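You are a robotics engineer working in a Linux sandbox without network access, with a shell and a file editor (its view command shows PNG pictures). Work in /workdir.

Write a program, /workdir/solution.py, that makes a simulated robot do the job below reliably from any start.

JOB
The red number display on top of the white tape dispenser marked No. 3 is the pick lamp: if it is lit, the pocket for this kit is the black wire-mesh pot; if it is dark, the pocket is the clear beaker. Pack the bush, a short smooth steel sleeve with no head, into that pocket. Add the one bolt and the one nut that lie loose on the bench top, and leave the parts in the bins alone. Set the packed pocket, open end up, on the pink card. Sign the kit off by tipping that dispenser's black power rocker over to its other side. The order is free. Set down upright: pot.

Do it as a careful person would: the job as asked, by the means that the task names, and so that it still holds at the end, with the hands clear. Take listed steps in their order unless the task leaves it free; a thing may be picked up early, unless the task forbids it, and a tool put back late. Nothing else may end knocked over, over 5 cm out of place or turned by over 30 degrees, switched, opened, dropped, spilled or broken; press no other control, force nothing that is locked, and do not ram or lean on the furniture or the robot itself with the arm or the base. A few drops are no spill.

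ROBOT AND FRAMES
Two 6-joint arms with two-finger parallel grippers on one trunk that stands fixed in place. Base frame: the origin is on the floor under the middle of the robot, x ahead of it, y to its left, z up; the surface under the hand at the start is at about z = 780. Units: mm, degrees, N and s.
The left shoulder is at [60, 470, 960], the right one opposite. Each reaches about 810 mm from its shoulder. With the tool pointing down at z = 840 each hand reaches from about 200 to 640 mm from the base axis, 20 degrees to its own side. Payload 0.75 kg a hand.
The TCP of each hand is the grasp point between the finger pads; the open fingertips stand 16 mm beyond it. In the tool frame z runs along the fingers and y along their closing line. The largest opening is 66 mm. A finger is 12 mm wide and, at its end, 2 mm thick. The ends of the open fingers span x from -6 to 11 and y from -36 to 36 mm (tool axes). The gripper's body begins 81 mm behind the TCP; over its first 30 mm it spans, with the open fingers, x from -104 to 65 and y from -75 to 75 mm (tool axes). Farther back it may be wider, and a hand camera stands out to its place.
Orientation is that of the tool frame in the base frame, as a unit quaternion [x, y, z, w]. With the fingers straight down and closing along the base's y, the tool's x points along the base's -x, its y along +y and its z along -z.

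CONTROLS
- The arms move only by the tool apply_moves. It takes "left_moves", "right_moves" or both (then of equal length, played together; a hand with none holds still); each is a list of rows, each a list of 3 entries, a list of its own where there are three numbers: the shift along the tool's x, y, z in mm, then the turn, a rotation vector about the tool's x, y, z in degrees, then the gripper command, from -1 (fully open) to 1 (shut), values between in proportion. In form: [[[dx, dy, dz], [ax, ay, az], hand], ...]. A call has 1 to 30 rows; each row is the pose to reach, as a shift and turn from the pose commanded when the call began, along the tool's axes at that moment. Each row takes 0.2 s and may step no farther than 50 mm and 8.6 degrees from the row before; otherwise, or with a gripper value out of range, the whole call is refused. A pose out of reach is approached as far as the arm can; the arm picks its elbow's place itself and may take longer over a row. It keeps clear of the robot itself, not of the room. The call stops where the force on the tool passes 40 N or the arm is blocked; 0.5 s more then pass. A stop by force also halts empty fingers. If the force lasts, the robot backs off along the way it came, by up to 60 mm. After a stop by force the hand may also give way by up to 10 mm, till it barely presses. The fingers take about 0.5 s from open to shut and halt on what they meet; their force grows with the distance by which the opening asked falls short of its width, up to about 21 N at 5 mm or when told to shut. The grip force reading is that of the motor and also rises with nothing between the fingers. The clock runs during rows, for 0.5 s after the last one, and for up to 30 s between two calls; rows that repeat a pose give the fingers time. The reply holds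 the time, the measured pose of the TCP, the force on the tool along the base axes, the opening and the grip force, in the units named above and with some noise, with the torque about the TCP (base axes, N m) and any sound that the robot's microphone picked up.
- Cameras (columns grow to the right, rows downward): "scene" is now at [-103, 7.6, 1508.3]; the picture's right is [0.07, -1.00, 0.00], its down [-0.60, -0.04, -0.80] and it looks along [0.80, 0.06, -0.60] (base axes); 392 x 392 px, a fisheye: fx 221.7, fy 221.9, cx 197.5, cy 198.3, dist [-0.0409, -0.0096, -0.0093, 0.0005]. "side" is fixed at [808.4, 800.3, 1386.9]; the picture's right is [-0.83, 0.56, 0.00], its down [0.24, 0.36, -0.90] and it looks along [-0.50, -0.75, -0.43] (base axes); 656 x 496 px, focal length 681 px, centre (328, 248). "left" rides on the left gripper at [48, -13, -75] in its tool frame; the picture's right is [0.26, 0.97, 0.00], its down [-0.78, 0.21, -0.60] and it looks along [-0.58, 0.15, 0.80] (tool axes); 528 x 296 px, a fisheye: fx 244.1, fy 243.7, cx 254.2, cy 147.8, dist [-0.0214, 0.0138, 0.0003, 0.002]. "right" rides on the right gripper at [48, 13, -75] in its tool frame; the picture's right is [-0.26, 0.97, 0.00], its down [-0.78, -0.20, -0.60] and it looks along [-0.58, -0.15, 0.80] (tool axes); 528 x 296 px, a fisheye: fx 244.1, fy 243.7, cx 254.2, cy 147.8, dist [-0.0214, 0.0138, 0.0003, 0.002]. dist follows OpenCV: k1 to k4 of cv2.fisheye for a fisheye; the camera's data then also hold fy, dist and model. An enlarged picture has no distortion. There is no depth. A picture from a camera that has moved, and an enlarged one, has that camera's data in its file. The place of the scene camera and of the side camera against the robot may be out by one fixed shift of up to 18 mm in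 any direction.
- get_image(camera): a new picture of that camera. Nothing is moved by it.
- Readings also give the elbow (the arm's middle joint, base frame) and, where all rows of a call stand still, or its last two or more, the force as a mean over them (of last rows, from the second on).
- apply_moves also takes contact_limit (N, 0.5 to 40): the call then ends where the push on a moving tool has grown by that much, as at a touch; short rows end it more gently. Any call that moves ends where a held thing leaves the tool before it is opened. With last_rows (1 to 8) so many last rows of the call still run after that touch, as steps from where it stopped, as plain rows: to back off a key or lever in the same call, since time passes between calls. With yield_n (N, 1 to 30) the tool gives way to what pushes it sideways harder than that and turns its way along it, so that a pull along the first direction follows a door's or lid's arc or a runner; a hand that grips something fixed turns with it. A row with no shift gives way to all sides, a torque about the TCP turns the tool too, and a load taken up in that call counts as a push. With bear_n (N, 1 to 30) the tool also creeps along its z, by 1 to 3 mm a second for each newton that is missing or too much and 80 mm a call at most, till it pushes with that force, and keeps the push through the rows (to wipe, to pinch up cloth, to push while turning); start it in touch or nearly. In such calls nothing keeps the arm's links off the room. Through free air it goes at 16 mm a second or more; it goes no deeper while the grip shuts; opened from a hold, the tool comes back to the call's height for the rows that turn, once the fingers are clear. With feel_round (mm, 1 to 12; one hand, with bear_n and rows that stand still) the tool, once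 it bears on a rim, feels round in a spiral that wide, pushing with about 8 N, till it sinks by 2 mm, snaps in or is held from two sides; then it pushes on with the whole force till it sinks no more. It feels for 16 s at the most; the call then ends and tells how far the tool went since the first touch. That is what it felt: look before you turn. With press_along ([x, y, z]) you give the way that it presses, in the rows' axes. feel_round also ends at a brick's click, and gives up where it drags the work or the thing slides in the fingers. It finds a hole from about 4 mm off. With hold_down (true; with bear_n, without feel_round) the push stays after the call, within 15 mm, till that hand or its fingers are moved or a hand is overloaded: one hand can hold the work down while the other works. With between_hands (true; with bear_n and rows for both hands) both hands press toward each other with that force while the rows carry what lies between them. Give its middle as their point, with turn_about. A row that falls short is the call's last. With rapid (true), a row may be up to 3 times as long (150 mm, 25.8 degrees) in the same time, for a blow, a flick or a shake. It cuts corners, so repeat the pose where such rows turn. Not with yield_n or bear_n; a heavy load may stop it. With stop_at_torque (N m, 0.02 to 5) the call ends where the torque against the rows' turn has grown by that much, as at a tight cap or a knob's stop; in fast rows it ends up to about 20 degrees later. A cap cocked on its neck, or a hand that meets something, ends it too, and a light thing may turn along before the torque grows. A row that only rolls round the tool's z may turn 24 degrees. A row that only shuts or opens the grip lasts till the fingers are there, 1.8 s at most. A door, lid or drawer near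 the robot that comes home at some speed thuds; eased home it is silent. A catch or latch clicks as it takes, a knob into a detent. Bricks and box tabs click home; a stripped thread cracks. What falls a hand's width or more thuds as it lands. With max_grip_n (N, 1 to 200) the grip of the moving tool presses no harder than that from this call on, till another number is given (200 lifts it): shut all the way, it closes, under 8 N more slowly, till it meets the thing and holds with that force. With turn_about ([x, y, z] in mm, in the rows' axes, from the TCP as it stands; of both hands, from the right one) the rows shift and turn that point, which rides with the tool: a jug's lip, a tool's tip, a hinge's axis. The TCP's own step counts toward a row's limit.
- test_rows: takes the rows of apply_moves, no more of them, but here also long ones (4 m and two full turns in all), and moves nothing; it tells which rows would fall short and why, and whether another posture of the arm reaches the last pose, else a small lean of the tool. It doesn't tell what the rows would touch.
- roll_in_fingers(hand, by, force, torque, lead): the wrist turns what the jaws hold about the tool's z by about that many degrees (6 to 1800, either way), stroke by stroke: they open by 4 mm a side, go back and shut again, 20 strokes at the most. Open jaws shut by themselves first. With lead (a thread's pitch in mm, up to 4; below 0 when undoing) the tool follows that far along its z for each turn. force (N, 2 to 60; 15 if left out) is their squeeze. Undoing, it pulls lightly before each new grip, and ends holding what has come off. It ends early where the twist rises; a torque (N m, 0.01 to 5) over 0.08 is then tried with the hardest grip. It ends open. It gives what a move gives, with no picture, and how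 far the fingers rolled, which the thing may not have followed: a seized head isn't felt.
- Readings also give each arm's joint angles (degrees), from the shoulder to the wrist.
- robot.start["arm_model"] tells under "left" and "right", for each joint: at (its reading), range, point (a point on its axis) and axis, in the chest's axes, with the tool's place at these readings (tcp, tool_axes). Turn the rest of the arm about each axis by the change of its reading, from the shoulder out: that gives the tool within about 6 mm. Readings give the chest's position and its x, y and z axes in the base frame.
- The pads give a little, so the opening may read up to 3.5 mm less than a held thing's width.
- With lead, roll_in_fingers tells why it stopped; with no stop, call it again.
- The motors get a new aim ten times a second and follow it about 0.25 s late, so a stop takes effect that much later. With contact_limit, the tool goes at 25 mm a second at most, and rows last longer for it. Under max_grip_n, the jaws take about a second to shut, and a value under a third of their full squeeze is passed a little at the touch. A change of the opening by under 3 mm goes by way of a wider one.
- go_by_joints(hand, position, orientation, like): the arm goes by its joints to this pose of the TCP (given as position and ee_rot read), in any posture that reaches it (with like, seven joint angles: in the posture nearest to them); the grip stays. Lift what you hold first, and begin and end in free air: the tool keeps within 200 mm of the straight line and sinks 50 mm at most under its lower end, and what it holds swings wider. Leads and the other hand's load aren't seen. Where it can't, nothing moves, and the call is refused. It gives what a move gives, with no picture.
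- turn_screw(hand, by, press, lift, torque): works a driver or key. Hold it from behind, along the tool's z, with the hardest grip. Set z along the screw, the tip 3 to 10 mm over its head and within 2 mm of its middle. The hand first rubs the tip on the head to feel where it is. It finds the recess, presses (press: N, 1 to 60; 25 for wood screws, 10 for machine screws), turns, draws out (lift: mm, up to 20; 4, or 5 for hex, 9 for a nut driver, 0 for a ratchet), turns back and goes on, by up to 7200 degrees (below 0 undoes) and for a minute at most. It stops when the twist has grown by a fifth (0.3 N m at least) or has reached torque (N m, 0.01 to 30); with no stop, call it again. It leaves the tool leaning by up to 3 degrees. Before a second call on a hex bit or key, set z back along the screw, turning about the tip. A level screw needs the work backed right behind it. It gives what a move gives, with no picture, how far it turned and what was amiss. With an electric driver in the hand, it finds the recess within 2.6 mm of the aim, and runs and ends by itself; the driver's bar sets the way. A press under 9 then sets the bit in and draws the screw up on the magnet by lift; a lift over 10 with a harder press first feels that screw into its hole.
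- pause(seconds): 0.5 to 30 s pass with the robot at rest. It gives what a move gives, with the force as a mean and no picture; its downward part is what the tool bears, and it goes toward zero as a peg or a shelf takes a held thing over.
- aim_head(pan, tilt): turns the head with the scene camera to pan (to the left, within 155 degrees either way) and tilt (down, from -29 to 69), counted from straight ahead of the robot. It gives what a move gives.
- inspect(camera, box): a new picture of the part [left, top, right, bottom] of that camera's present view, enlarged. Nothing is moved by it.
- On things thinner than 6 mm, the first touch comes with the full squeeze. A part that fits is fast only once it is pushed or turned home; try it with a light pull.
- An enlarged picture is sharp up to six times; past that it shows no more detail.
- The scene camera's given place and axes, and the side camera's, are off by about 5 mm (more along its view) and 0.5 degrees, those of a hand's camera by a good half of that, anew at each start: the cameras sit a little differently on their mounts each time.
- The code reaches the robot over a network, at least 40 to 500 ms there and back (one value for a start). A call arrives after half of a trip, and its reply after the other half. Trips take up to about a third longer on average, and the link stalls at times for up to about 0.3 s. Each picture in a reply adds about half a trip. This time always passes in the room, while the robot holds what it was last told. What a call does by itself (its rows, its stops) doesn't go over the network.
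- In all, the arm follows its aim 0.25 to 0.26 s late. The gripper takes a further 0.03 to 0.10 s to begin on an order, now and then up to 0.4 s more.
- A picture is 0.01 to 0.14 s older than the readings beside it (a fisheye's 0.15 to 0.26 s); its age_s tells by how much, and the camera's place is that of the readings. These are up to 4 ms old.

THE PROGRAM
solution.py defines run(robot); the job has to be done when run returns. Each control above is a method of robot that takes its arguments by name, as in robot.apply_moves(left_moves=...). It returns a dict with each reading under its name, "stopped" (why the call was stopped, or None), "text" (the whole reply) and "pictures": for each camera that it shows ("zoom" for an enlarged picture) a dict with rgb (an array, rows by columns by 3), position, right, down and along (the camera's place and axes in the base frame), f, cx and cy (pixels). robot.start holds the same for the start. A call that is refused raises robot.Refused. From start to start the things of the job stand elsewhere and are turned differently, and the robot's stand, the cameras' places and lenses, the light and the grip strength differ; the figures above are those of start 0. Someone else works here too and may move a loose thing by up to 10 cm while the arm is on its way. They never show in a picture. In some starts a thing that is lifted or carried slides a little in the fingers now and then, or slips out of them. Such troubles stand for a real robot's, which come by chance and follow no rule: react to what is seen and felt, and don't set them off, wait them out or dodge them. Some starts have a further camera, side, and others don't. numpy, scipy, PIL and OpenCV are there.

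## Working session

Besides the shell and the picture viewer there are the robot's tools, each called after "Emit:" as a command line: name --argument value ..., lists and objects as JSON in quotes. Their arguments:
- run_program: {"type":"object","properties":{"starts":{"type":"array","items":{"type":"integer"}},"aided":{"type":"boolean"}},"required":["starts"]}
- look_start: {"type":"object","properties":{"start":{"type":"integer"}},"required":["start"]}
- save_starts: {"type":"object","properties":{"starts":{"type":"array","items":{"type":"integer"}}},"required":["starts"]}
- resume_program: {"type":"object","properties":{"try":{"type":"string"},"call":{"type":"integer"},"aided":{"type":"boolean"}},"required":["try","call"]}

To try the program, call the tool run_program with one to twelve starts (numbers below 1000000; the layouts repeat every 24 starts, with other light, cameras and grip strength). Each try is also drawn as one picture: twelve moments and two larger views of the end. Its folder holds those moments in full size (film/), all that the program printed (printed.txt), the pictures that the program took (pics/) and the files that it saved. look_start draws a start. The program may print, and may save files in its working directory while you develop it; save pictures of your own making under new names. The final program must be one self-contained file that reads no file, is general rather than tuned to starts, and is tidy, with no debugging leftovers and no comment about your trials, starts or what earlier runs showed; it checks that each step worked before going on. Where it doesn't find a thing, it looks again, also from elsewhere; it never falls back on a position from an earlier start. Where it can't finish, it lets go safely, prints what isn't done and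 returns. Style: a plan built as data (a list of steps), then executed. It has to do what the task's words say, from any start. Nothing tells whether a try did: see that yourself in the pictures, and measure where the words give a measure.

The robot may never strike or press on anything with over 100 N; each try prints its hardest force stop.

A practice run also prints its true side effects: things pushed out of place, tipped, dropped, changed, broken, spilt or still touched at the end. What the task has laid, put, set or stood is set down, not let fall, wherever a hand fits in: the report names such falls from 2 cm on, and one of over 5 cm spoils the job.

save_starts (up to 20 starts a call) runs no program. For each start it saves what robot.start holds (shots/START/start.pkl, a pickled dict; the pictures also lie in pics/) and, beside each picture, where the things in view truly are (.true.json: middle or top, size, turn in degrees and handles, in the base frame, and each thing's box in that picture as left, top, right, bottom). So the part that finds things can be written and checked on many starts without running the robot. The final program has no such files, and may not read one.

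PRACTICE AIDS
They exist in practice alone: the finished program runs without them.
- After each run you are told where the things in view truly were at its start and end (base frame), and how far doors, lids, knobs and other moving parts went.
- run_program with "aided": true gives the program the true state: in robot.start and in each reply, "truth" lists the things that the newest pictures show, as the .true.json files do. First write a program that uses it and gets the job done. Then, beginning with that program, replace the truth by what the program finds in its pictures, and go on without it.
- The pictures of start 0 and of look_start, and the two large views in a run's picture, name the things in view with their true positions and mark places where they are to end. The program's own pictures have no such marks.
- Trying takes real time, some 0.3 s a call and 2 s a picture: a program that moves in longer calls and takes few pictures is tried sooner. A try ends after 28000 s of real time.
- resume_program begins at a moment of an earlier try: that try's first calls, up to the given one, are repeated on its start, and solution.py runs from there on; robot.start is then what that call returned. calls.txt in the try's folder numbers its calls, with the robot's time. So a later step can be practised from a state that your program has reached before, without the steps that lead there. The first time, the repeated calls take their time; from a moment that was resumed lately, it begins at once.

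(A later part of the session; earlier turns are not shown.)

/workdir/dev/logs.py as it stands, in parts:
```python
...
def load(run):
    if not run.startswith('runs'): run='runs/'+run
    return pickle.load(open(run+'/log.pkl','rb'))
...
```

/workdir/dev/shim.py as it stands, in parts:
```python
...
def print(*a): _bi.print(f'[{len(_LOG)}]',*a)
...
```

```bash
cd /workdir; cat src/50_plan.py
```

```text
# ---------------------------------------------------------------------------- planning

Post = namedtuple("Post", "xy radius top")
Grasp = namedtuple("Grasp", "cost side pose opening")
Hold = namedtuple("Hold", "cost side round turn")
Carry = namedtuple("Carry", "hold corners to_card")
Step = namedtuple("Step", "action side thing how")

TRAVEL = BENCH + 145.0
LOOK_BACK = 110.0
PINCH_DEPTH, PINCH_OPENING = 25.0, 26.0
CARRY_LIFT, MOST_CUP_LEAN = 16.0, 20
ON_CARD = 16.0


@lru_cache(maxsize=None)
def hand_points(side, opening):
    """Points on the outside of a hand, from the point between its fingertips, in tool axes."""
    points = []
    for back in np.r_[0.0:20.0:4.0, 20.0:98.0:8.0]:
        near, far = min(5.3 + 0.17 * back + max(0.0, back - 50.0), 27.0), min(5.3 + 0.37 * back, 31.0)
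        inner, outer = opening / 2 + 0.1 * back, opening / 2 + min(1.0 + 0.45 * back, 27.0)
        points += [(x, sign * y, -back) for x in np.linspace(-far, near, 4)
                   for y in (inner, outer) for sign in (-1, 1)]
    lens = 13.0 if side == "right" else -13.0
    blocks = [((-26, 20), (-76, 76), (-127, -97)),
              ((20, 62), (lens - 11, lens + 11), (-110, -88)),
              ((-140, -60), (-28, 28), (-160, -112)),
              ((-60, 32), (-30, 30), (-200, -108))]
    for block in blocks:
        ticks = [np.linspace(low, high, int((high - low) / 14) + 2) for low, high in block]
        points += np.stack(np.meshgrid(*ticks), axis=-1).reshape(-1, 3).tolist()
    return np.array(points)


def part_posts(kind, found):
    if kind is NUT:
        return [Post(found.xy, 9.5, BENCH + kind.height)]
    spread = kind.length / 2 - 5.0
    return [Post(found.xy + along * heading(found.yaw), 10.0 if kind is BOLT else 6.0, BENCH + kind.height)
            for along in np.linspace(-spread, spread, 5)]


def cup_post(cup, xy):
    return Post(xy, cup.radius, BENCH + cup.height)


def clearance(side, pose, opening, posts, back):
    """The least gap between the hand and the posts or the tall things at the bench's back."""
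    points = pose[:3] + hand_points(side, opening) @ tool_axes(pose).T
    gaps = [back - points[:, 0].max()]
    for post in posts:
        beside = np.linalg.norm(points[:, :2] - post.xy, axis=1) - post.radius
        gaps.append(np.maximum(beside, points[:, 2] - post.top).min())
    return min(gaps)


def look_pose(pose):
    """The pose drawn back along the fingers, from where the hand camera sees the work."""
    fingers = tool_axes(pose)[:, 2]
    return shifted(pose, fingers * LOOK_BACK / fingers[2])


def part_grasp(arm, kind, found, posts, back):
    """The best way for this hand to take the part, or None."""
    chain, best = arm.chain, None
    for turn in np.arange(0.0, 360.0, min(kind.period, 180.0)):
        yaw = chain.near_yaw(found.yaw + turn, found.xy)
        for pitch, roll in product((0, 10, -10, 20, -20, 30, -30, 40), (0, 7, -7, 14, -14)):
            pose = make_pose(found.xy, BENCH, yaw, pitch * heading(yaw) + roll * heading(yaw + 90))
            cost = (0.25 * abs(pitch) + 0.7 * abs(roll) + 0.03 * abs(yaw - chain.azimuth(found.xy))
                    + 0.2 * max(0.0, chain.stretch(pose) - chain.COMFORTABLE))
            if (best and cost > best.cost) or not chain.reaches(pose):
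                continue
            way = np.linspace(pose, chain.eased(look_pose(pose)), 3)
            for spare, penalty in ((24.0, 0.0), (14.0, 4.0)):
                opening = kind.grip + spare
                gap = min(clearance(arm.side, stage, opening, posts, back) for stage in way)
                total = cost + penalty + 1.5 * max(0.0, 12.0 - gap)
                if gap > 1.0 and (best is None or total < best.cost):
                    best = Grasp(total, arm.side, pose, opening)
    return best


def entry_pose(chain, cup, xy):
    """The pose just over the cup's mouth from which a part is lowered in, or None."""
    azimuth = chain.azimuth(xy)
    pose = chain.eased(make_pose(xy, BENCH + cup.height + 12.0, azimuth, 5.0 * heading(azimuth)), 7)
    return pose if chain.SHORTEST < chain.stretch(pose) < chain.COMFORTABLE + 5.0 else None


def pinch_pose(chain, cup, xy, hold, lift=0.0, hanging=False):
    """The pose that pinches the cup's wall on the side nearest the shoulder.

    The hand leans outward only as far as the reach asks. A cup that hangs from the fingers
    leans with them, so its foot then lies beyond the fingertips.
    """
    outward, wall = chain.azimuth(xy) + hold.round, cup.height - PINCH_DEPTH
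    for lean in range(MOST_CUP_LEAN + 1):
        slant = np.radians(lean)
        inward = cup.radius - 2.0 + np.sin(slant) * (wall if hanging else -0.4 * PINCH_DEPTH)
        pose = make_pose(xy - inward * heading(outward), BENCH + wall * np.cos(slant * hanging),
                         outward + hold.turn, lean * heading(outward))
        if chain.stretch(shifted(pose, (0.0, 0.0, CARRY_LIFT))) < chain.COMFORTABLE + 0.8 * lean:
            break
    return shifted(pose, (0.0, 0.0, lift))


def cup_hold(arm, cup, start, goal, posts, back):
    """The best way for this hand to hold the cup on its way from start to goal, or None."""
    chain, best = arm.chain, None
    for round_, turn in product((0, 25, -25, 50, -50), (90, -90)):
        hold = Hold(0.1 * abs(round_), arm.side, round_, turn)
        if best and hold.cost > best.cost:
            continue
        poses = [pinch_pose(chain, cup, start, hold), pinch_pose(chain, cup, goal, hold, hanging=True)]
        if not all(chain.reaches(shifted(pose, (0.0, 0.0, CARRY_LIFT))) for pose in poses):
            continue
        leans = [np.linalg.norm(pose[4:]) for pose in poses]
        gap = min(clearance(arm.side, pose, PINCH_OPENING, posts, back) for pose in poses)
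        cost = hold.cost + 0.8 * leans[0] + 0.25 * leans[1] ** 2 + 1.5 * max(0.0, 12.0 - gap)
        if gap > 1.0 and (best is None or cost < best.cost):
            best = hold._replace(cost=cost)
    return best


def room_along(corners, posts, front):
    """The least gap between a line through these corners and the posts or the bench's edge."""
    line = np.vstack([np.linspace(a, b, 24) for a, b in zip(corners, corners[1:])])
    gaps = np.min([line[:, 0] - front] + [np.linalg.norm(line - post.xy, axis=1) - post.radius
                                          for post in posts], axis=0)
    return gaps.min() if gaps.min() < min(gaps[0], gaps[-1]) - 1.0 else np.inf


def route(chain, start, goal, radius, posts, front):
    """A short way for a thing of this radius that passes the posts; and its cost."""
    middle, across = (start + goal) / 2, heading(bearing(goal - start) + 90.0)
    farthest = max(distance(xy, chain.shoulder) for xy in (start, goal, chain.shoulder + (480, 0, 0)))
    options = []
    for along, aside in product((0.0, -0.25, 0.25), (0, 30, -30, 60, -60, 100, -100, 140, -140)):
        corner = middle + along * (goal - start) + aside * across
        if distance(corner, chain.shoulder) <= farthest:
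            squeeze = max(0.0, radius + 14.0 - room_along([start, corner, goal], posts, front))
            options.append((squeeze + 0.02 * abs(aside), [corner, goal]))
    return min(options, key=lambda option: option[0])


class Planner:
    """Turns a survey of the bench into the list of steps that is left to do."""

    def __init__(self, arms, survey, pocket):
        self.arms, self.survey, self.pocket = arms, survey, pocket
        self.place = survey.cups[pocket]
        self.loose = dict(survey.parts)
        self.steps = []

    def posts(self, without=None):
        cups = {**self.survey.cups, self.pocket: self.place}
        return ([cup_post(cup, xy) for cup, xy in cups.items() if cup is not without]
                + [post for kind, found in self.loose.items() if kind is not without
                   for post in part_posts(kind, found)])

    def packers(self, xy):
        return {side for side, arm in self.arms.items()
                if entry_pose(arm.chain, self.pocket, xy) is not None}

    def grasps(self, kind, sides, posts):
        grasps = (part_grasp(self.arms[side], kind, self.loose[kind], posts, self.survey.back)
                  for side in sides)
        return [grasp for grasp in grasps if grasp]

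    def add_packing(self):
        """Packs every part that one hand can bring to the pocket where it now stands."""
        while True:
            options = [(grasp, kind) for kind in self.loose
                       for grasp in self.grasps(kind, self.packers(self.place), self.posts(kind))]
            if not options:
                return
            grasp, kind = min(options, key=lambda option: option[0].cost)
            self.steps += [Step("take", grasp.side, kind, grasp), Step("pack", grasp.side, kind, None)]
            del self.loose[kind]

    def free_places(self):
        survey, posts = self.survey, self.posts(self.pocket)
        known = [survey.card.xy[1]] + [post.xy[1] for post in self.posts()]
        for xy in product(np.arange(survey.front + 65.0, survey.back - 150.0, 25.0),
                          np.arange(min(known), max(known) + 1.0, 25.0)):
            if (all(distance(xy, post.xy) > post.radius + self.pocket.radius + 40.0 for post in posts)
                    and distance(xy, self.place) > 40.0):
                yield np.array(xy)

    def add_carry(self):
        """Carries the pocket to the card, or to a place from where the job can go on."""
        cup, card, posts = self.pocket, self.survey.card.xy, self.posts(self.pocket)
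        takers = [{grasp.side for grasp in self.grasps(kind, SIDES, [])} for kind in self.loose]
        finishers = [arm for arm in self.arms.values() if cup_hold(arm, cup, card, card, posts, self.survey.back)]

        def work_left(xy):
            packers = self.packers(xy)
            stranded = sum(not sides & packers for sides in takers)
            if xy is card:
                return 200.0 * stranded
            reach = min((distance(xy, arm.chain.shoulder) for arm in finishers), default=0.0)
            reach = max([reach - 30.0] + [min(distance(xy, self.arms[side].chain.shoulder) for side in sides)
                                          for sides in takers if sides])
            return 200.0 * stranded + 40.0 + 0.5 * max(0.0, reach - 500.0) + 0.02 * distance(xy, self.place)

        goals = [card] * (distance(self.place, card) > ON_CARD) + list(self.free_places())
        best = None
        for goal in sorted(goals, key=work_left)[:60]:
            if best and work_left(goal) > best[0]:
                break
            for arm in self.arms.values():
                hold = cup_hold(arm, cup, self.place, goal, posts, self.survey.back)
                if hold:
                    detour, corners = route(arm.chain, self.place, goal, cup.radius, posts, self.survey.front)
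                    cost = work_left(goal) + hold.cost + detour
                    if best is None or cost < best[0]:
                        best = (cost, Step("carry", arm.side, cup, Carry(hold, corners, goal is card)))
        if best:
            self.steps.append(best[1])
            self.place = best[1].how.corners[-1]
        return bool(best)

    def kit_done(self):
        return not self.loose and distance(self.place, self.survey.card.xy) <= ON_CARD

    def plan(self, held, may_sign):
        for side, kind in held.items():
            self.steps.append(Step("pack" if side in self.packers(self.place) else "lay", side, kind, None))
        self.add_packing()
        for _ in range(3):
            if self.kit_done() or not self.add_carry():
                break
            self.add_packing()
        if may_sign and self.kit_done():
            side = min(SIDES, key=lambda s: distance(self.survey.rocker, self.arms[s].chain.shoulder))
            self.steps.append(Step("tip", side, ROCKER, None))
        return self.steps
```

```bash
cd /workdir; cat src/60_job.py; cat dev/stub.py dev/shim.py dev/logs.py
```

```text
# ---------------------------------------------------------------------------- the job

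class Job:
    """Carries out the steps of a plan and keeps track of what is done."""

    def __init__(self, robot):
        self.arms = {side: Arm(robot, side) for side in SIDES}
        self.eyes = Eyes(robot, self.arms)
        self.survey = None
        self.lit_at_first = None
        self.pocket = None
        self.place = None
        self.held = {}
        self.packed = set()

    def prepare(self):
        for arm in self.arms.values():
            arm.move(arm.home)
            arm.set_opening(0.0)
        self.eyes.prepare()

    def make_plan(self):
        self.survey = self.eyes.survey([kind for kind in KINDS if kind not in self.held.values()])
        if self.pocket is None:
            self.lit_at_first = self.survey.lit
            self.pocket = POT if self.survey.lit else BEAKER
        self.place = self.survey.cups[self.pocket]
        self.packed -= set(self.survey.parts)
        whole = self.packed | set(self.survey.parts) | set(self.held.values()) == set(KINDS)
        unsigned = self.survey.lit == self.lit_at_first
        return Planner(self.arms, self.survey, self.pocket).plan(self.held, whole and unsigned)

    def execute(self, step):
        note("step", step=(step.action, step.side, step.thing.name))
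        for side, arm in self.arms.items():
            if side != step.side:
                self.park(arm)
        getattr(self, step.action)(self.arms[step.side], step.thing, step.how)

    # Moving about

    def rise(self, arm):
        if arm.pose[2] < TRAVEL - 10.0:
            arm.move(arm.chain.eased(at_height(arm.pose, TRAVEL)))

    def travel(self, arm, pose):
        """Goes above everything to the pose, turning the hand well clear of the bench's back."""
        self.rise(arm)
        ends = [arm.pose, arm.chain.eased(at_height(pose, max(pose[2], TRAVEL)))]
        corners = []
        if abs(pose[3] - arm.pose[3]) > 15.0:
            corners = [shifted(end, (min(0.0, self.survey.back - 170.0 - end[0]),)) for end in ends]
        arm.move(*corners, ends[1], pose)

    def park(self, arm):
        """Clears the head's view: the empty hand goes home, a part stays low over the bench."""
        if arm.side in self.held:
            aside = arm.pose[:2] - 170.0 * heading(arm.chain.azimuth(arm.pose))
            aside[0] = max(aside[0], self.survey.front + 70.0)
            if arm.side == "left":
                aside[1] = min(aside[1], self.survey.rocker[1] - 40.0)
            self.travel(arm, make_pose(aside, TRAVEL, arm.chain.azimuth(aside)))
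        elif distance(arm.pose, arm.home) > 30.0 or arm.pose[2] < arm.home[2] - 40.0:
            self.travel(arm, arm.home)

    def still_holds(self, arm, kind):
        if not 0.55 * kind.grip < arm.opening < kind.grip + 9.5:
            self.held.pop(arm.side, None)
            raise Setback(f"the {kind.name} is not in the {arm.side} hand")

    # The steps

    def aimed_at(self, arm, kind, pose, reach):
        """The grasp's pose, put right by what the hand camera sees of the part."""
        found = self.eyes.part_from_hand(arm, kind, pose[:2], reach)
        if found is None:
            raise Setback(f"the {kind.name} is not where it was seen")
        turn = wrapped(found.yaw - pose[3], min(kind.period, 180.0))
        if abs(turn) > 30.0:
            raise Setback(f"the {kind.name} has been turned")
        return shifted(pose, (*(found.xy - pose[:2]), 0.0, turn))

    def take(self, arm, kind, grasp):
        pose = grasp.pose
        arm.set_opening(grasp.opening)
        self.travel(arm, arm.chain.eased(look_pose(pose)))
        pose = self.aimed_at(arm, kind, pose, 30.0)
        arm.move(pose + 0.27 * (look_pose(pose) - pose))
        for _ in range(3):
            pose = self.aimed_at(arm, kind, pose, 14.0)
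            arm.settle(pose + 0.15 * (look_pose(pose) - pose))
            ground = BENCH + 0.12 * np.linalg.norm(pose[4:])
            arm.move(at_height(pose, ground + 9.0), step=4.0)
            arm.touch_down(ground)
            pose = self.aimed_at(arm, kind, pose, 14.0)
            along, across = (pose[:2] - arm.pose[:2]) @ heading([pose[3], pose[3] + 90.0]).T
            if abs(along) < 3.0 and abs(across) < min(6.0, (grasp.opening - kind.grip) / 2 - 2.0):
                break
            arm.move(shifted(arm.pose, 0.2 * (look_pose(pose) - pose)), step=10.0)
        self.held[arm.side] = kind
        arm.set_opening(0.0, rows=4)
        self.still_holds(arm, kind)
        self.eyes.watch(arm, "shut")
        arm.move(shifted(arm.pose, 0.2 * (look_pose(pose) - pose)), step=6.0)
        self.still_holds(arm, kind)
        arm.move(arm.chain.eased(look_pose(pose)))
        self.still_holds(arm, kind)

    def centre_of(self, arm, cup, near, reach):
        xy = self.eyes.cup_from_hand(arm, cup, near, reach)
        if xy is None:
            raise Setback(f"the {cup.name} is not where it was seen")
        return xy

    def pack(self, arm, kind, _):
        cup, rim = self.pocket, BENCH + self.pocket.height
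        entry = entry_pose(arm.chain, cup, self.place)
        if entry is None:
            raise Setback(f"the {cup.name} is out of the {arm.side} hand's reach")
        over = arm.chain.eased(at_height(entry, TRAVEL))
        self.travel(arm, over)
        self.still_holds(arm, kind)
        entry[:2] = self.centre_of(arm, cup, entry[:2], 30.0)
        arm.settle(entry)
        entry[:2] = self.centre_of(arm, cup, entry[:2], 12.0)
        if distance(entry, arm.pose) > 2.0:
            arm.settle(entry)
        self.still_holds(arm, kind)
        deep = at_height(entry, rim - (34.0 if kind is NUT else 40.0))
        if not arm.lower(deep) and arm.pose[2] > rim - 15.0:
            raise Setback(f"the {kind.name} does not go into the {cup.name}")
        self.still_holds(arm, kind)
        arm.set_opening(arm.opening + 6.0)
        del self.held[arm.side]
        arm.move(at_height(entry, rim - 22.0), step=8.0)
        arm.set_opening(0.0)
        if arm.opening > 3.0:
            self.held[arm.side] = kind
            raise Setback(f"the {kind.name} has stayed in the hand")
        arm.move(entry, step=12.0)
        self.eyes.steel_inside(arm, cup, entry[:2])
        self.packed.add(kind)

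    def lay(self, arm, kind, _):
        planner = Planner(self.arms, self.survey, self.pocket)
        spots = [xy for xy in planner.free_places() if distance(xy, self.place) > 130.0
                 and distance(xy, arm.chain.shoulder) < 530.0]
        xy = min(spots, key=lambda xy: max(distance(xy, a.chain.shoulder) for a in self.arms.values()))
        pose = make_pose(xy, BENCH, arm.chain.azimuth(xy))
        self.travel(arm, at_height(pose, BENCH + 25.0))
        arm.touch_down(BENCH + 4.0)
        arm.set_opening(kind.grip + 14.0)
        del self.held[arm.side]
        raise Setback(f"the {kind.name} was laid down for the other hand")

    def carry(self, arm, cup, how):
        def pinch(xy, lift=0.0, hanging=False):
            return pinch_pose(arm.chain, cup, xy, how.hold, lift, hanging)

        arm.set_opening(PINCH_OPENING)
        self.travel(arm, arm.chain.eased(pinch(self.place, PINCH_DEPTH + 47.0)))
        xy = self.centre_of(arm, cup, self.place, 30.0)
        arm.settle(pinch(xy, PINCH_DEPTH + 12.0))
        xy = self.centre_of(arm, cup, xy, 12.0)
        if not arm.lower(pinch(xy)):
            raise Setback(f"the fingers do not go over the {cup.name}'s rim")
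        arm.set_opening(0.0)
        if not 0.9 < arm.opening < 8.0:
            arm.set_opening(PINCH_OPENING)
            raise Setback(f"the {cup.name} is not in the {arm.side} hand")
        bias = xy - self.place
        goal = how.corners[-1] + bias
        arm.settle(shifted(arm.pose, (0.0, 0.0, CARRY_LIFT)), within=2.5, step=6.0)
        self.eyes.watch(arm, "lifted")
        for corner in how.corners:
            arm.move(pinch(corner + bias, CARRY_LIFT, True), step=14.0)
        self.eyes.watch(arm, "arrived")
        arm.move(pinch(goal, 8.0, True), step=4.0)
        arm.touch_down(pinch(goal, 2.0, True)[2])
        self.eyes.watch(arm, "down")
        arm.set_opening(PINCH_OPENING)
        arm.move(pinch(goal, 0.0), pinch(goal, PINCH_DEPTH + 12.0), step=10.0)
        self.eyes.watch(arm, "left")
        self.place = how.corners[-1]

    def tip(self, arm, switch, _):
        raised = np.array([0.0, -switch.half if self.lit_at_first else switch.half])
        rocker = self.survey.rocker
        azimuth = arm.chain.azimuth(rocker)
        stance = arm.chain.eased(make_pose(rocker, switch.top + 10.0, azimuth + np.copysign(160.0, azimuth),
                                           30.0 * heading(azimuth)), 20)

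        def pressing(rocker, back=0.0, lift=0.0):
            pose = np.r_[rocker + raised, switch.top + lift, stance[3:]]
            return shifted(pose, -tool_axes(pose) @ (-5.3, 0.0, back))

        arm.set_opening(0.0)
        self.travel(arm, at_height(pressing(rocker, 150.0), 1060.0))
        for back, reach in ((70.0, 25.0), (40.0, 10.0)):
            arm.settle(pressing(rocker, back, 6.0), step=14.0)
            rocker = self.eyes.rocker_from_hand(arm, rocker, reach)
            if rocker is None:
                raise Setback("the rocker is not where it was seen")
        arm.settle(pressing(rocker, 0.0, 12.0), within=1.2, step=6.0)
        for force in (4.0, 4.0, 5.0):
            arm.bear_down(force)
            if "click" in arm.heard:
                break
        arm.move(pressing(rocker, 10.0, 15.0), pressing(rocker, 60.0, 15.0), step=14.0)
        self.eyes.rocker_from_hand(arm, rocker, 5.0)
        arm.move(at_height(pressing(rocker, 150.0), 1060.0))

    def recover(self):
        for side, arm in self.arms.items():
            for _ in range(3):
                if arm.opening < 3.0:
                    self.held.pop(side, None)
                try:
                    self.park(arm)
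                    break
                except Setback as setback:
                    print(setback)


def run(robot):
    job = Job(robot)
    job.prepare()
    for _ in range(8):
        steps = job.make_plan()
        if not steps:
            break
        try:
            for step in steps:
                job.execute(step)
        except Setback as setback:
            print(setback)
        job.recover()

np.set_printoptions(precision=1,suppress=True,linewidth=200)
NAMES={BUSH:'steel spacer',BOLT:'bolt',NUT:'nut',POT:'pen pot',BEAKER:'lab beaker'}
class Eyes:
    def __init__(s,robot,arms):
        s.robot,s.arms,s.T=robot,arms,{}; s.upd(robot.start)
    def upd(s,r): s.T.update({t['name']:t for t in r['truth']}); return r
    def get(s,cam,tag,**k):
        if cam in s.arms: k.update(pose=s.arms[cam].pose,opening=s.arms[cam].opening)
        note(tag,**k); return Picture(s.upd(s.robot.get_image(camera=cam))['pictures'][cam])
    def zoom(s,cam,box,tag,**k):
        if cam in s.arms: k.update(pose=s.arms[cam].pose,opening=s.arms[cam].opening)
        note(tag,**k); s.upd(s.robot.inspect(camera=cam,box=box))
    def hand(s,arm):
        p=Picture(s.robot.start['pictures'][arm.side]); R=Rotation.from_quat(s.robot.start[arm.side+'_ee_rot']).as_matrix()
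        M=arm.axes@R.T; p.position=arm.tcp+M@(p.position-s.robot.start[arm.side+'_position']); p.axes=M@p.axes; return p
    def prepare(s):
        s.robot.aim_head(pan=0,tilt=48); s.sc=s.get('scene','overview')
        for side,a in s.arms.items(): s.zoom(side,s.hand(a).box_round(a.pose[:3],25),'fingers')
    def P(s,n): return np.array(s.T[n]['centre'][:2])
    def survey(s,kinds):
        for y in (260,30,-200,-430): s.zoom('scene',s.sc.box_round(np.array([410,y,790.]),165),'tile')
        sw=s.P('third dispenser power switch'); s.zoom('scene',s.sc.box_round(np.array([660,200,935.]),200),'back'); s.zoom('scene',s.sc.box_round(np.r_[sw-(0,50),935],120),'dispenser')
        cups={POT:s.P('pen pot')}
        if 'lab beaker' in s.T: cups[BEAKER]=s.P('lab beaker')
        parts={k:Found(s.P(NAMES[k]),s.T[NAMES[k]]['yaw'],1) for k in kinds if distance(s.P(NAMES[k]),cups[POT])>38 and s.T[NAMES[k]]['centre'][2]>770}
        return Survey(sw[0]-415,sw[0]-20,sw,s.T['third dispenser power switch']['now']>0,Found(s.P('index card'),0,1),cups,parts)
    def part_from_hand(s,arm,kind,near,reach):
        s.zoom(arm.side,s.hand(arm).box_round(np.r_[near,785],reach+kind.length/2+8),'part',kind=kind.name,near=near,reach=reach)
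        n=NAMES[kind]; return Found(s.P(n),s.T[n]['yaw'],1) if distance(s.P(n),near)<reach else None
    def cup_from_hand(s,arm,cup,near,reach):
        s.get(arm.side,'cup',near=near,reach=reach); n=NAMES[cup]; return s.P(n) if distance(s.P(n),near)<reach else None
    def steel_inside(s,arm,cup,xy): s.zoom(arm.side,s.hand(arm).box_round(np.r_[xy,785],50),'inside',near=xy)
    def rocker_from_hand(s,arm,near,reach):
        s.zoom(arm.side,s.hand(arm).box_round(np.r_[near-(0,10),938],50),'rocker',near=near,reach=reach); return s.P('third dispenser power switch')
    def watch(s,arm,tag):
        if tag in('shut','arrived','left'): s.get(arm.side,tag)
        if tag=='arrived': s.zoom('scene',s.sc.box_round(np.r_[s.P('pen pot'),790],150),'arrived')
    def switch(s,arm):
        s.get(arm.side,'press'); return s.T['third dispenser power switch']['now']


# ---- development shim: logs every call
import pickle as _pk, time as _tm, builtins as _bi, traceback as _tb
_LOG=[]
class _Logged:
    def __init__(s,robot): s._r=robot; s.Refused=robot.Refused; s.start=robot.start; s._add('start',{},robot.start)
    def _add(s,name,k,r):
        r=dict(r); r['pictures']={c:{**p,'rgb':cv2.imencode('.png',p['rgb'])[1]} for c,p in r.get('pictures',{}).items()}
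        _LOG.append((name,k,r))
    def __getattr__(s,name):
        def call(**k):
            r=getattr(s._r,name)(**k); s._add(name,k,r); return r
        return call
def note(tag,**k): _LOG.append(('note',{'tag':tag,**k},{}))
def print(*a): _bi.print(f'[{len(_LOG)}]',*a)
_run=run
def run(robot):
    try: _run(_Logged(robot))
    finally: _pk.dump(_LOG,open('log.pkl','wb'))
import pickle, cv2, numpy as np, glob, re
def load(run):
    if not run.startswith('runs'): run='runs/'+run
    return pickle.load(open(run+'/log.pkl','rb'))
def pic_of(r):
    p=dict(list(r['pictures'].values())[0]); p['rgb']=cv2.imdecode(p['rgb'],1); return p
def tagged(L):
    tag=None; state=None
    for i,(n,k,r) in enumerate(L):
        if n=='note': tag=k
        elif 'left_position' in r: state=r
        if n in('get_image','inspect'): yield i,(tag or {'tag':''}),k,r,state
```

```bash
cd /workdir; cat dev/showlog.py dev/mont.py dev/lib.py dev/build.sh; python3 dev/showlog.py 013_start35 'overview|tile|back|dispenser' 4 1 ; python3 - <<'E'
import sys; sys.path.insert(0,'dev')
from logs import *
L=load('013_start35')
for t in L[0][2]['truth']: print({k:v for k,v in t.items() if k not in('box',)})
E
```

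```text
import sys,re; sys.path.insert(0,'dev')
from logs import *; from mont import mont
ims=[];lb=[]
for run in sys.argv[1].split(','):
  for i,t,k,r,s in tagged(load(run)):
    name=f"{i} {t['tag']} {k['camera'][0]}"
    if re.search(sys.argv[2],name): ims.append(pic_of(r)['rgb'][...,::-1]); lb.append(name)
cv2.imwrite(sys.argv[5] if len(sys.argv)>5 else 'view/a.png',mont(ims,int(sys.argv[3]),float(sys.argv[4]),lb))
import sys, cv2, numpy as np
def mont(ims, cols, scale=1.0, labels=None):
    ims=[cv2.resize(i,None,fx=scale,fy=scale,interpolation=cv2.INTER_CUBIC if scale>1 else cv2.INTER_AREA) if scale!=1 else i.copy() for i in ims]
    h=max(i.shape[0] for i in ims); w=max(i.shape[1] for i in ims)
    rows=(len(ims)+cols-1)//cols
    out=np.zeros((rows*h,cols*w,3),np.uint8)
    for k,i in enumerate(ims):
        if i.ndim==2: i=cv2.cvtColor(i,cv2.COLOR_GRAY2BGR)
        if labels: cv2.putText(i,str(labels[k]),(4,16),0,0.55,(0,255,255),2)
        out[k//cols*h:k//cols*h+i.shape[0],k%cols*w:k%cols*w+i.shape[1]]=i
    return out
if __name__=='__main__':
    out,cols,scale=sys.argv[1],int(sys.argv[2]),float(sys.argv[3])
    fs=sys.argv[4:]
    cv2.imwrite(out,mont([cv2.imread(f) for f in fs],cols,scale,[f.replace('/pics','').replace('.png','')[-22:] for f in fs]))
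import numpy as np, cv2, pickle
from scipy.spatial.transform import Rotation as Rot
DOWN=np.diag([-1.,1,-1])
def project(pic,P):
    P=np.asarray(P,float); d=P-pic['position']
    x,y,z=d@pic['right'],d@pic['down'],d@pic['along']
    if pic.get('model')=='fisheye':
        r=np.hypot(x,y); t=np.arctan2(r,z); k=pic['dist']; t2=t*t
        td=t*(1+t2*(k[0]+t2*(k[1]+t2*(k[2]+t2*k[3]))))
        s=td/np.maximum(r,1e-9)
        return np.stack([pic['cx']+pic['f']*x*s,pic['cy']+pic['fy']*y*s],-1)
    return np.stack([pic['cx']+pic['f']*x/z,pic['cy']+pic['f']*y/z],-1)
def ray(pic,uv):
    uv=np.asarray(uv,float)
    x=(uv[...,0]-pic['cx'])/pic['f']; y=(uv[...,1]-pic['cy'])/pic.get('fy',pic['f'])
    if pic.get('model')=='fisheye':
        td=np.hypot(x,y); t=td.copy(); k=pic['dist']
        for _ in range(12):
            t2=t*t; t=td/(1+t2*(k[0]+t2*(k[1]+t2*(k[2]+t2*k[3]))))
        s=np.sin(t)/np.maximum(td,1e-9); x,y,z=x*s,y*s,np.cos(t)
    else: z=np.ones_like(x)
    d=x[...,None]*pic['right']+y[...,None]*pic['down']+z[...,None]*pic['along']
    return d/np.linalg.norm(d,axis=-1,keepdims=True)
def on_plane(pic,uv,z):
    d=ray(pic,uv); return pic['position']+d*((z-pic['position'][2])/d[...,2])[...,None]
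def orient(yaw=0,tilt=0,tdir=0):
    a=np.radians(tdir)
    return Rot.from_rotvec(np.radians(tilt)*np.array([np.sin(a),-np.cos(a),0])).as_matrix()@Rot.from_euler('z',yaw,degrees=True).as_matrix()@DOWN
def quat(R): return Rot.from_matrix(R).as_quat().tolist()
def zoom_box(pic,P,half):
    u,v=project(pic,P); return [int(u-half),int(v-half),int(u+half),int(v+half)]
def truth_of(r):
    return {t['name']:t for t in r['truth']}
def rect(t,z=None):
    a=np.radians(t['yaw']); u=np.array([np.cos(a),np.sin(a),0]); v=np.array([-np.sin(a),np.cos(a),0])
    c=np.array(t['centre'],float)
    if z is not None: c[2]=z
    return np.array([c+i*u*t['size'][0]/2+j*v*t['size'][1]/2 for i,j in((1,1),(1,-1),(-1,-1),(-1,1))])
def circ(c,r,z,n=48):
    a=np.linspace(0,2*np.pi,n,endpoint=False)
    return np.stack([c[0]+r*np.cos(a),c[1]+r*np.sin(a),0*a+z],1)
def draw(im,pic,P,col=(0,0,255),closed=True,s=1):
    P=np.asarray(P,float); Q=np.vstack([P,P[:1]]) if closed else P
    Q=np.vstack([np.linspace(a,b,6) for a,b in zip(Q[:-1],Q[1:])])
    uv=project(pic,Q)
    cv2.polylines(im,[np.round(((uv+0.5)*s-0.5)*16).astype(np.int32)],False,col,1,cv2.LINE_AA,4)
def draw_truth(im,pic,T,s=1):
    for n in('steel spacer','bolt','nut','index card'):
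        if n in T: draw(im,pic,rect(T[n]),s=s)
    if 'pen pot' in T:
        for z in T['pen pot']['foot_top_z']: draw(im,pic,circ(T['pen pot']['centre'],40,z),s=s)
class Kin:
    def __init__(s,start,side):
        m=start['arm_model'][side]; k=[0,1,3,4,5,6]; s.k=k
        C=np.array(start['chest axes']).T; c=np.array(start['chest position'])
        s.at=np.array(m['at'])[k]; s.range=np.array(m['range'])[k]
        s.point=np.array(m['point'])[k]@C.T+c; a=np.array(m['axis'])[k]@C.T; s.axis=a/np.linalg.norm(a,axis=1,keepdims=True)
        s.tcp=C@m['tcp']+c; s.R=C@Rot.from_matrix(np.array(m['tool_axes']).T).as_matrix()
    def fk(s,q,jac=False):
        R=np.eye(3); t=np.zeros(3); ax=[];pt=[]
        for a,p,d in zip(s.axis,s.point,np.radians(q-s.at)):
            ax.append(R@a); pt.append(R@p+t)
            Q=cv2.Rodrigues(a*d)[0]; t=t+R@(p-Q@p); R=R@Q
        p=R@s.tcp+t
        if not jac: return p,R@s.R
        ax=np.array(ax); return p,R@s.R,np.vstack([np.cross(ax,p-np.array(pt)).T*np.pi/180,ax.T])
    def ik(s,p,R,q):
        q=np.array(q,float)
        for _ in range(30):
            p0,R0,J=s.fk(q,True); e=np.r_[p-p0,Rot.from_matrix(R@R0.T).as_rotvec(degrees=True)]
            if np.abs(e).max()<1e-3: break
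            q+=np.clip(np.linalg.solve(J,e),-15,15)
        return q
#!/bin/sh
# usage: build.sh stub|dev|final
cd /workdir
case $1 in
stub) cat src/10_head.py src/15_things.py src/20_picture.py src/40_arm.py src/50_plan.py dev/stub.py src/60_job.py dev/shim.py > solution.py;;
dev) cat src/[0-9]*.py dev/shim.py > solution.py;;
final) cat src/[0-9]*.py > solution.py;;
esac
python3 -c "import solution" && wc -l solution.py
{'name': 'steel spacer', 'centre': [353.0, -275.0, 785.0], 'size': [32.0, 10.0, 11.0], 'yaw': -38.0, 'tilt': 0, 'foot_top_z': [780.0, 791.0]}
{'name': 'pen pot', 'centre': [450.0, -69.0, 829.0], 'size': [80.0, 80.0, 98.0], 'yaw': -67.0, 'tilt': 0, 'foot_top_z': [780.0, 878.0]}
{'name': 'bolt', 'centre': [413.0, -224.0, 789.0], 'size': [58.0, 20.0, 17.0], 'yaw': 99.0, 'tilt': 0, 'foot_top_z': [780.0, 797.0]}
{'name': 'nut', 'centre': [520.0, -206.0, 784.0], 'size': [19.0, 16.0, 8.0], 'yaw': 133.0, 'tilt': 0, 'foot_top_z': [780.0, 788.0]}
{'name': 'index card', 'centre': [402.0, 104.0, 781.0], 'size': [127.0, 76.0, 2.0], 'yaw': 130.0, 'tilt': 0, 'foot_top_z': [780.0, 782.0]}
{'name': 'third dispenser power switch', 'centre': [698.0, 229.0, 939.0], 'handles': [[698.0, 237.0, 940.0]], 'moves': 'turns', 'axis': [-1.0, 0.0, 0.0], 'pivot': [698.0, 229.0, 938.0], 'now': 7.0, 'shut_open': [-7.0, 7.0]}
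```

View /workdir/view/a.png

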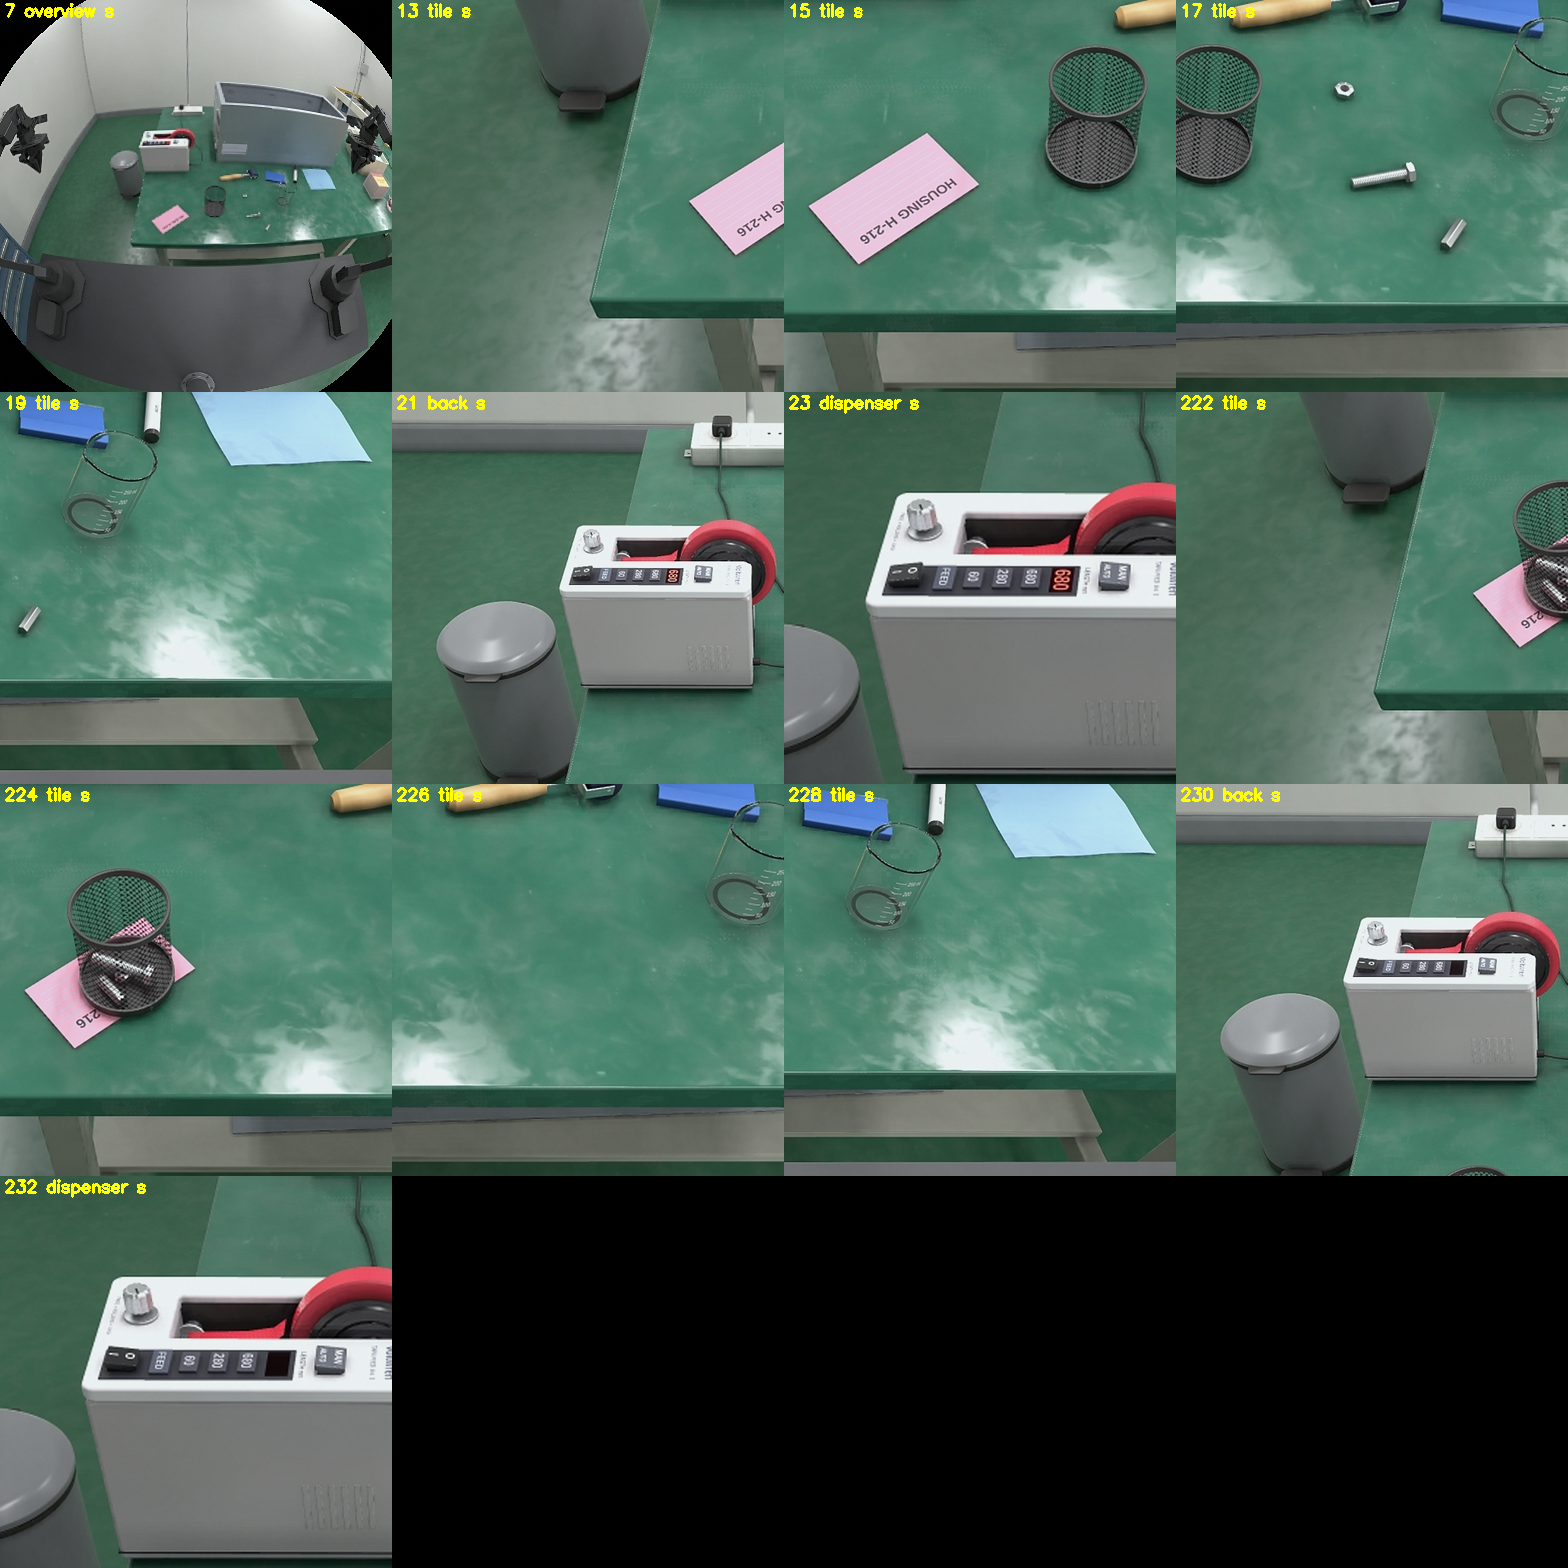

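```bash
cd /workdir; python3 dev/showlog.py 013_start35 'fingers|part|cup|inside|rocker|arrived|left|shut' 7 0.5
```

```text
(no output)
```

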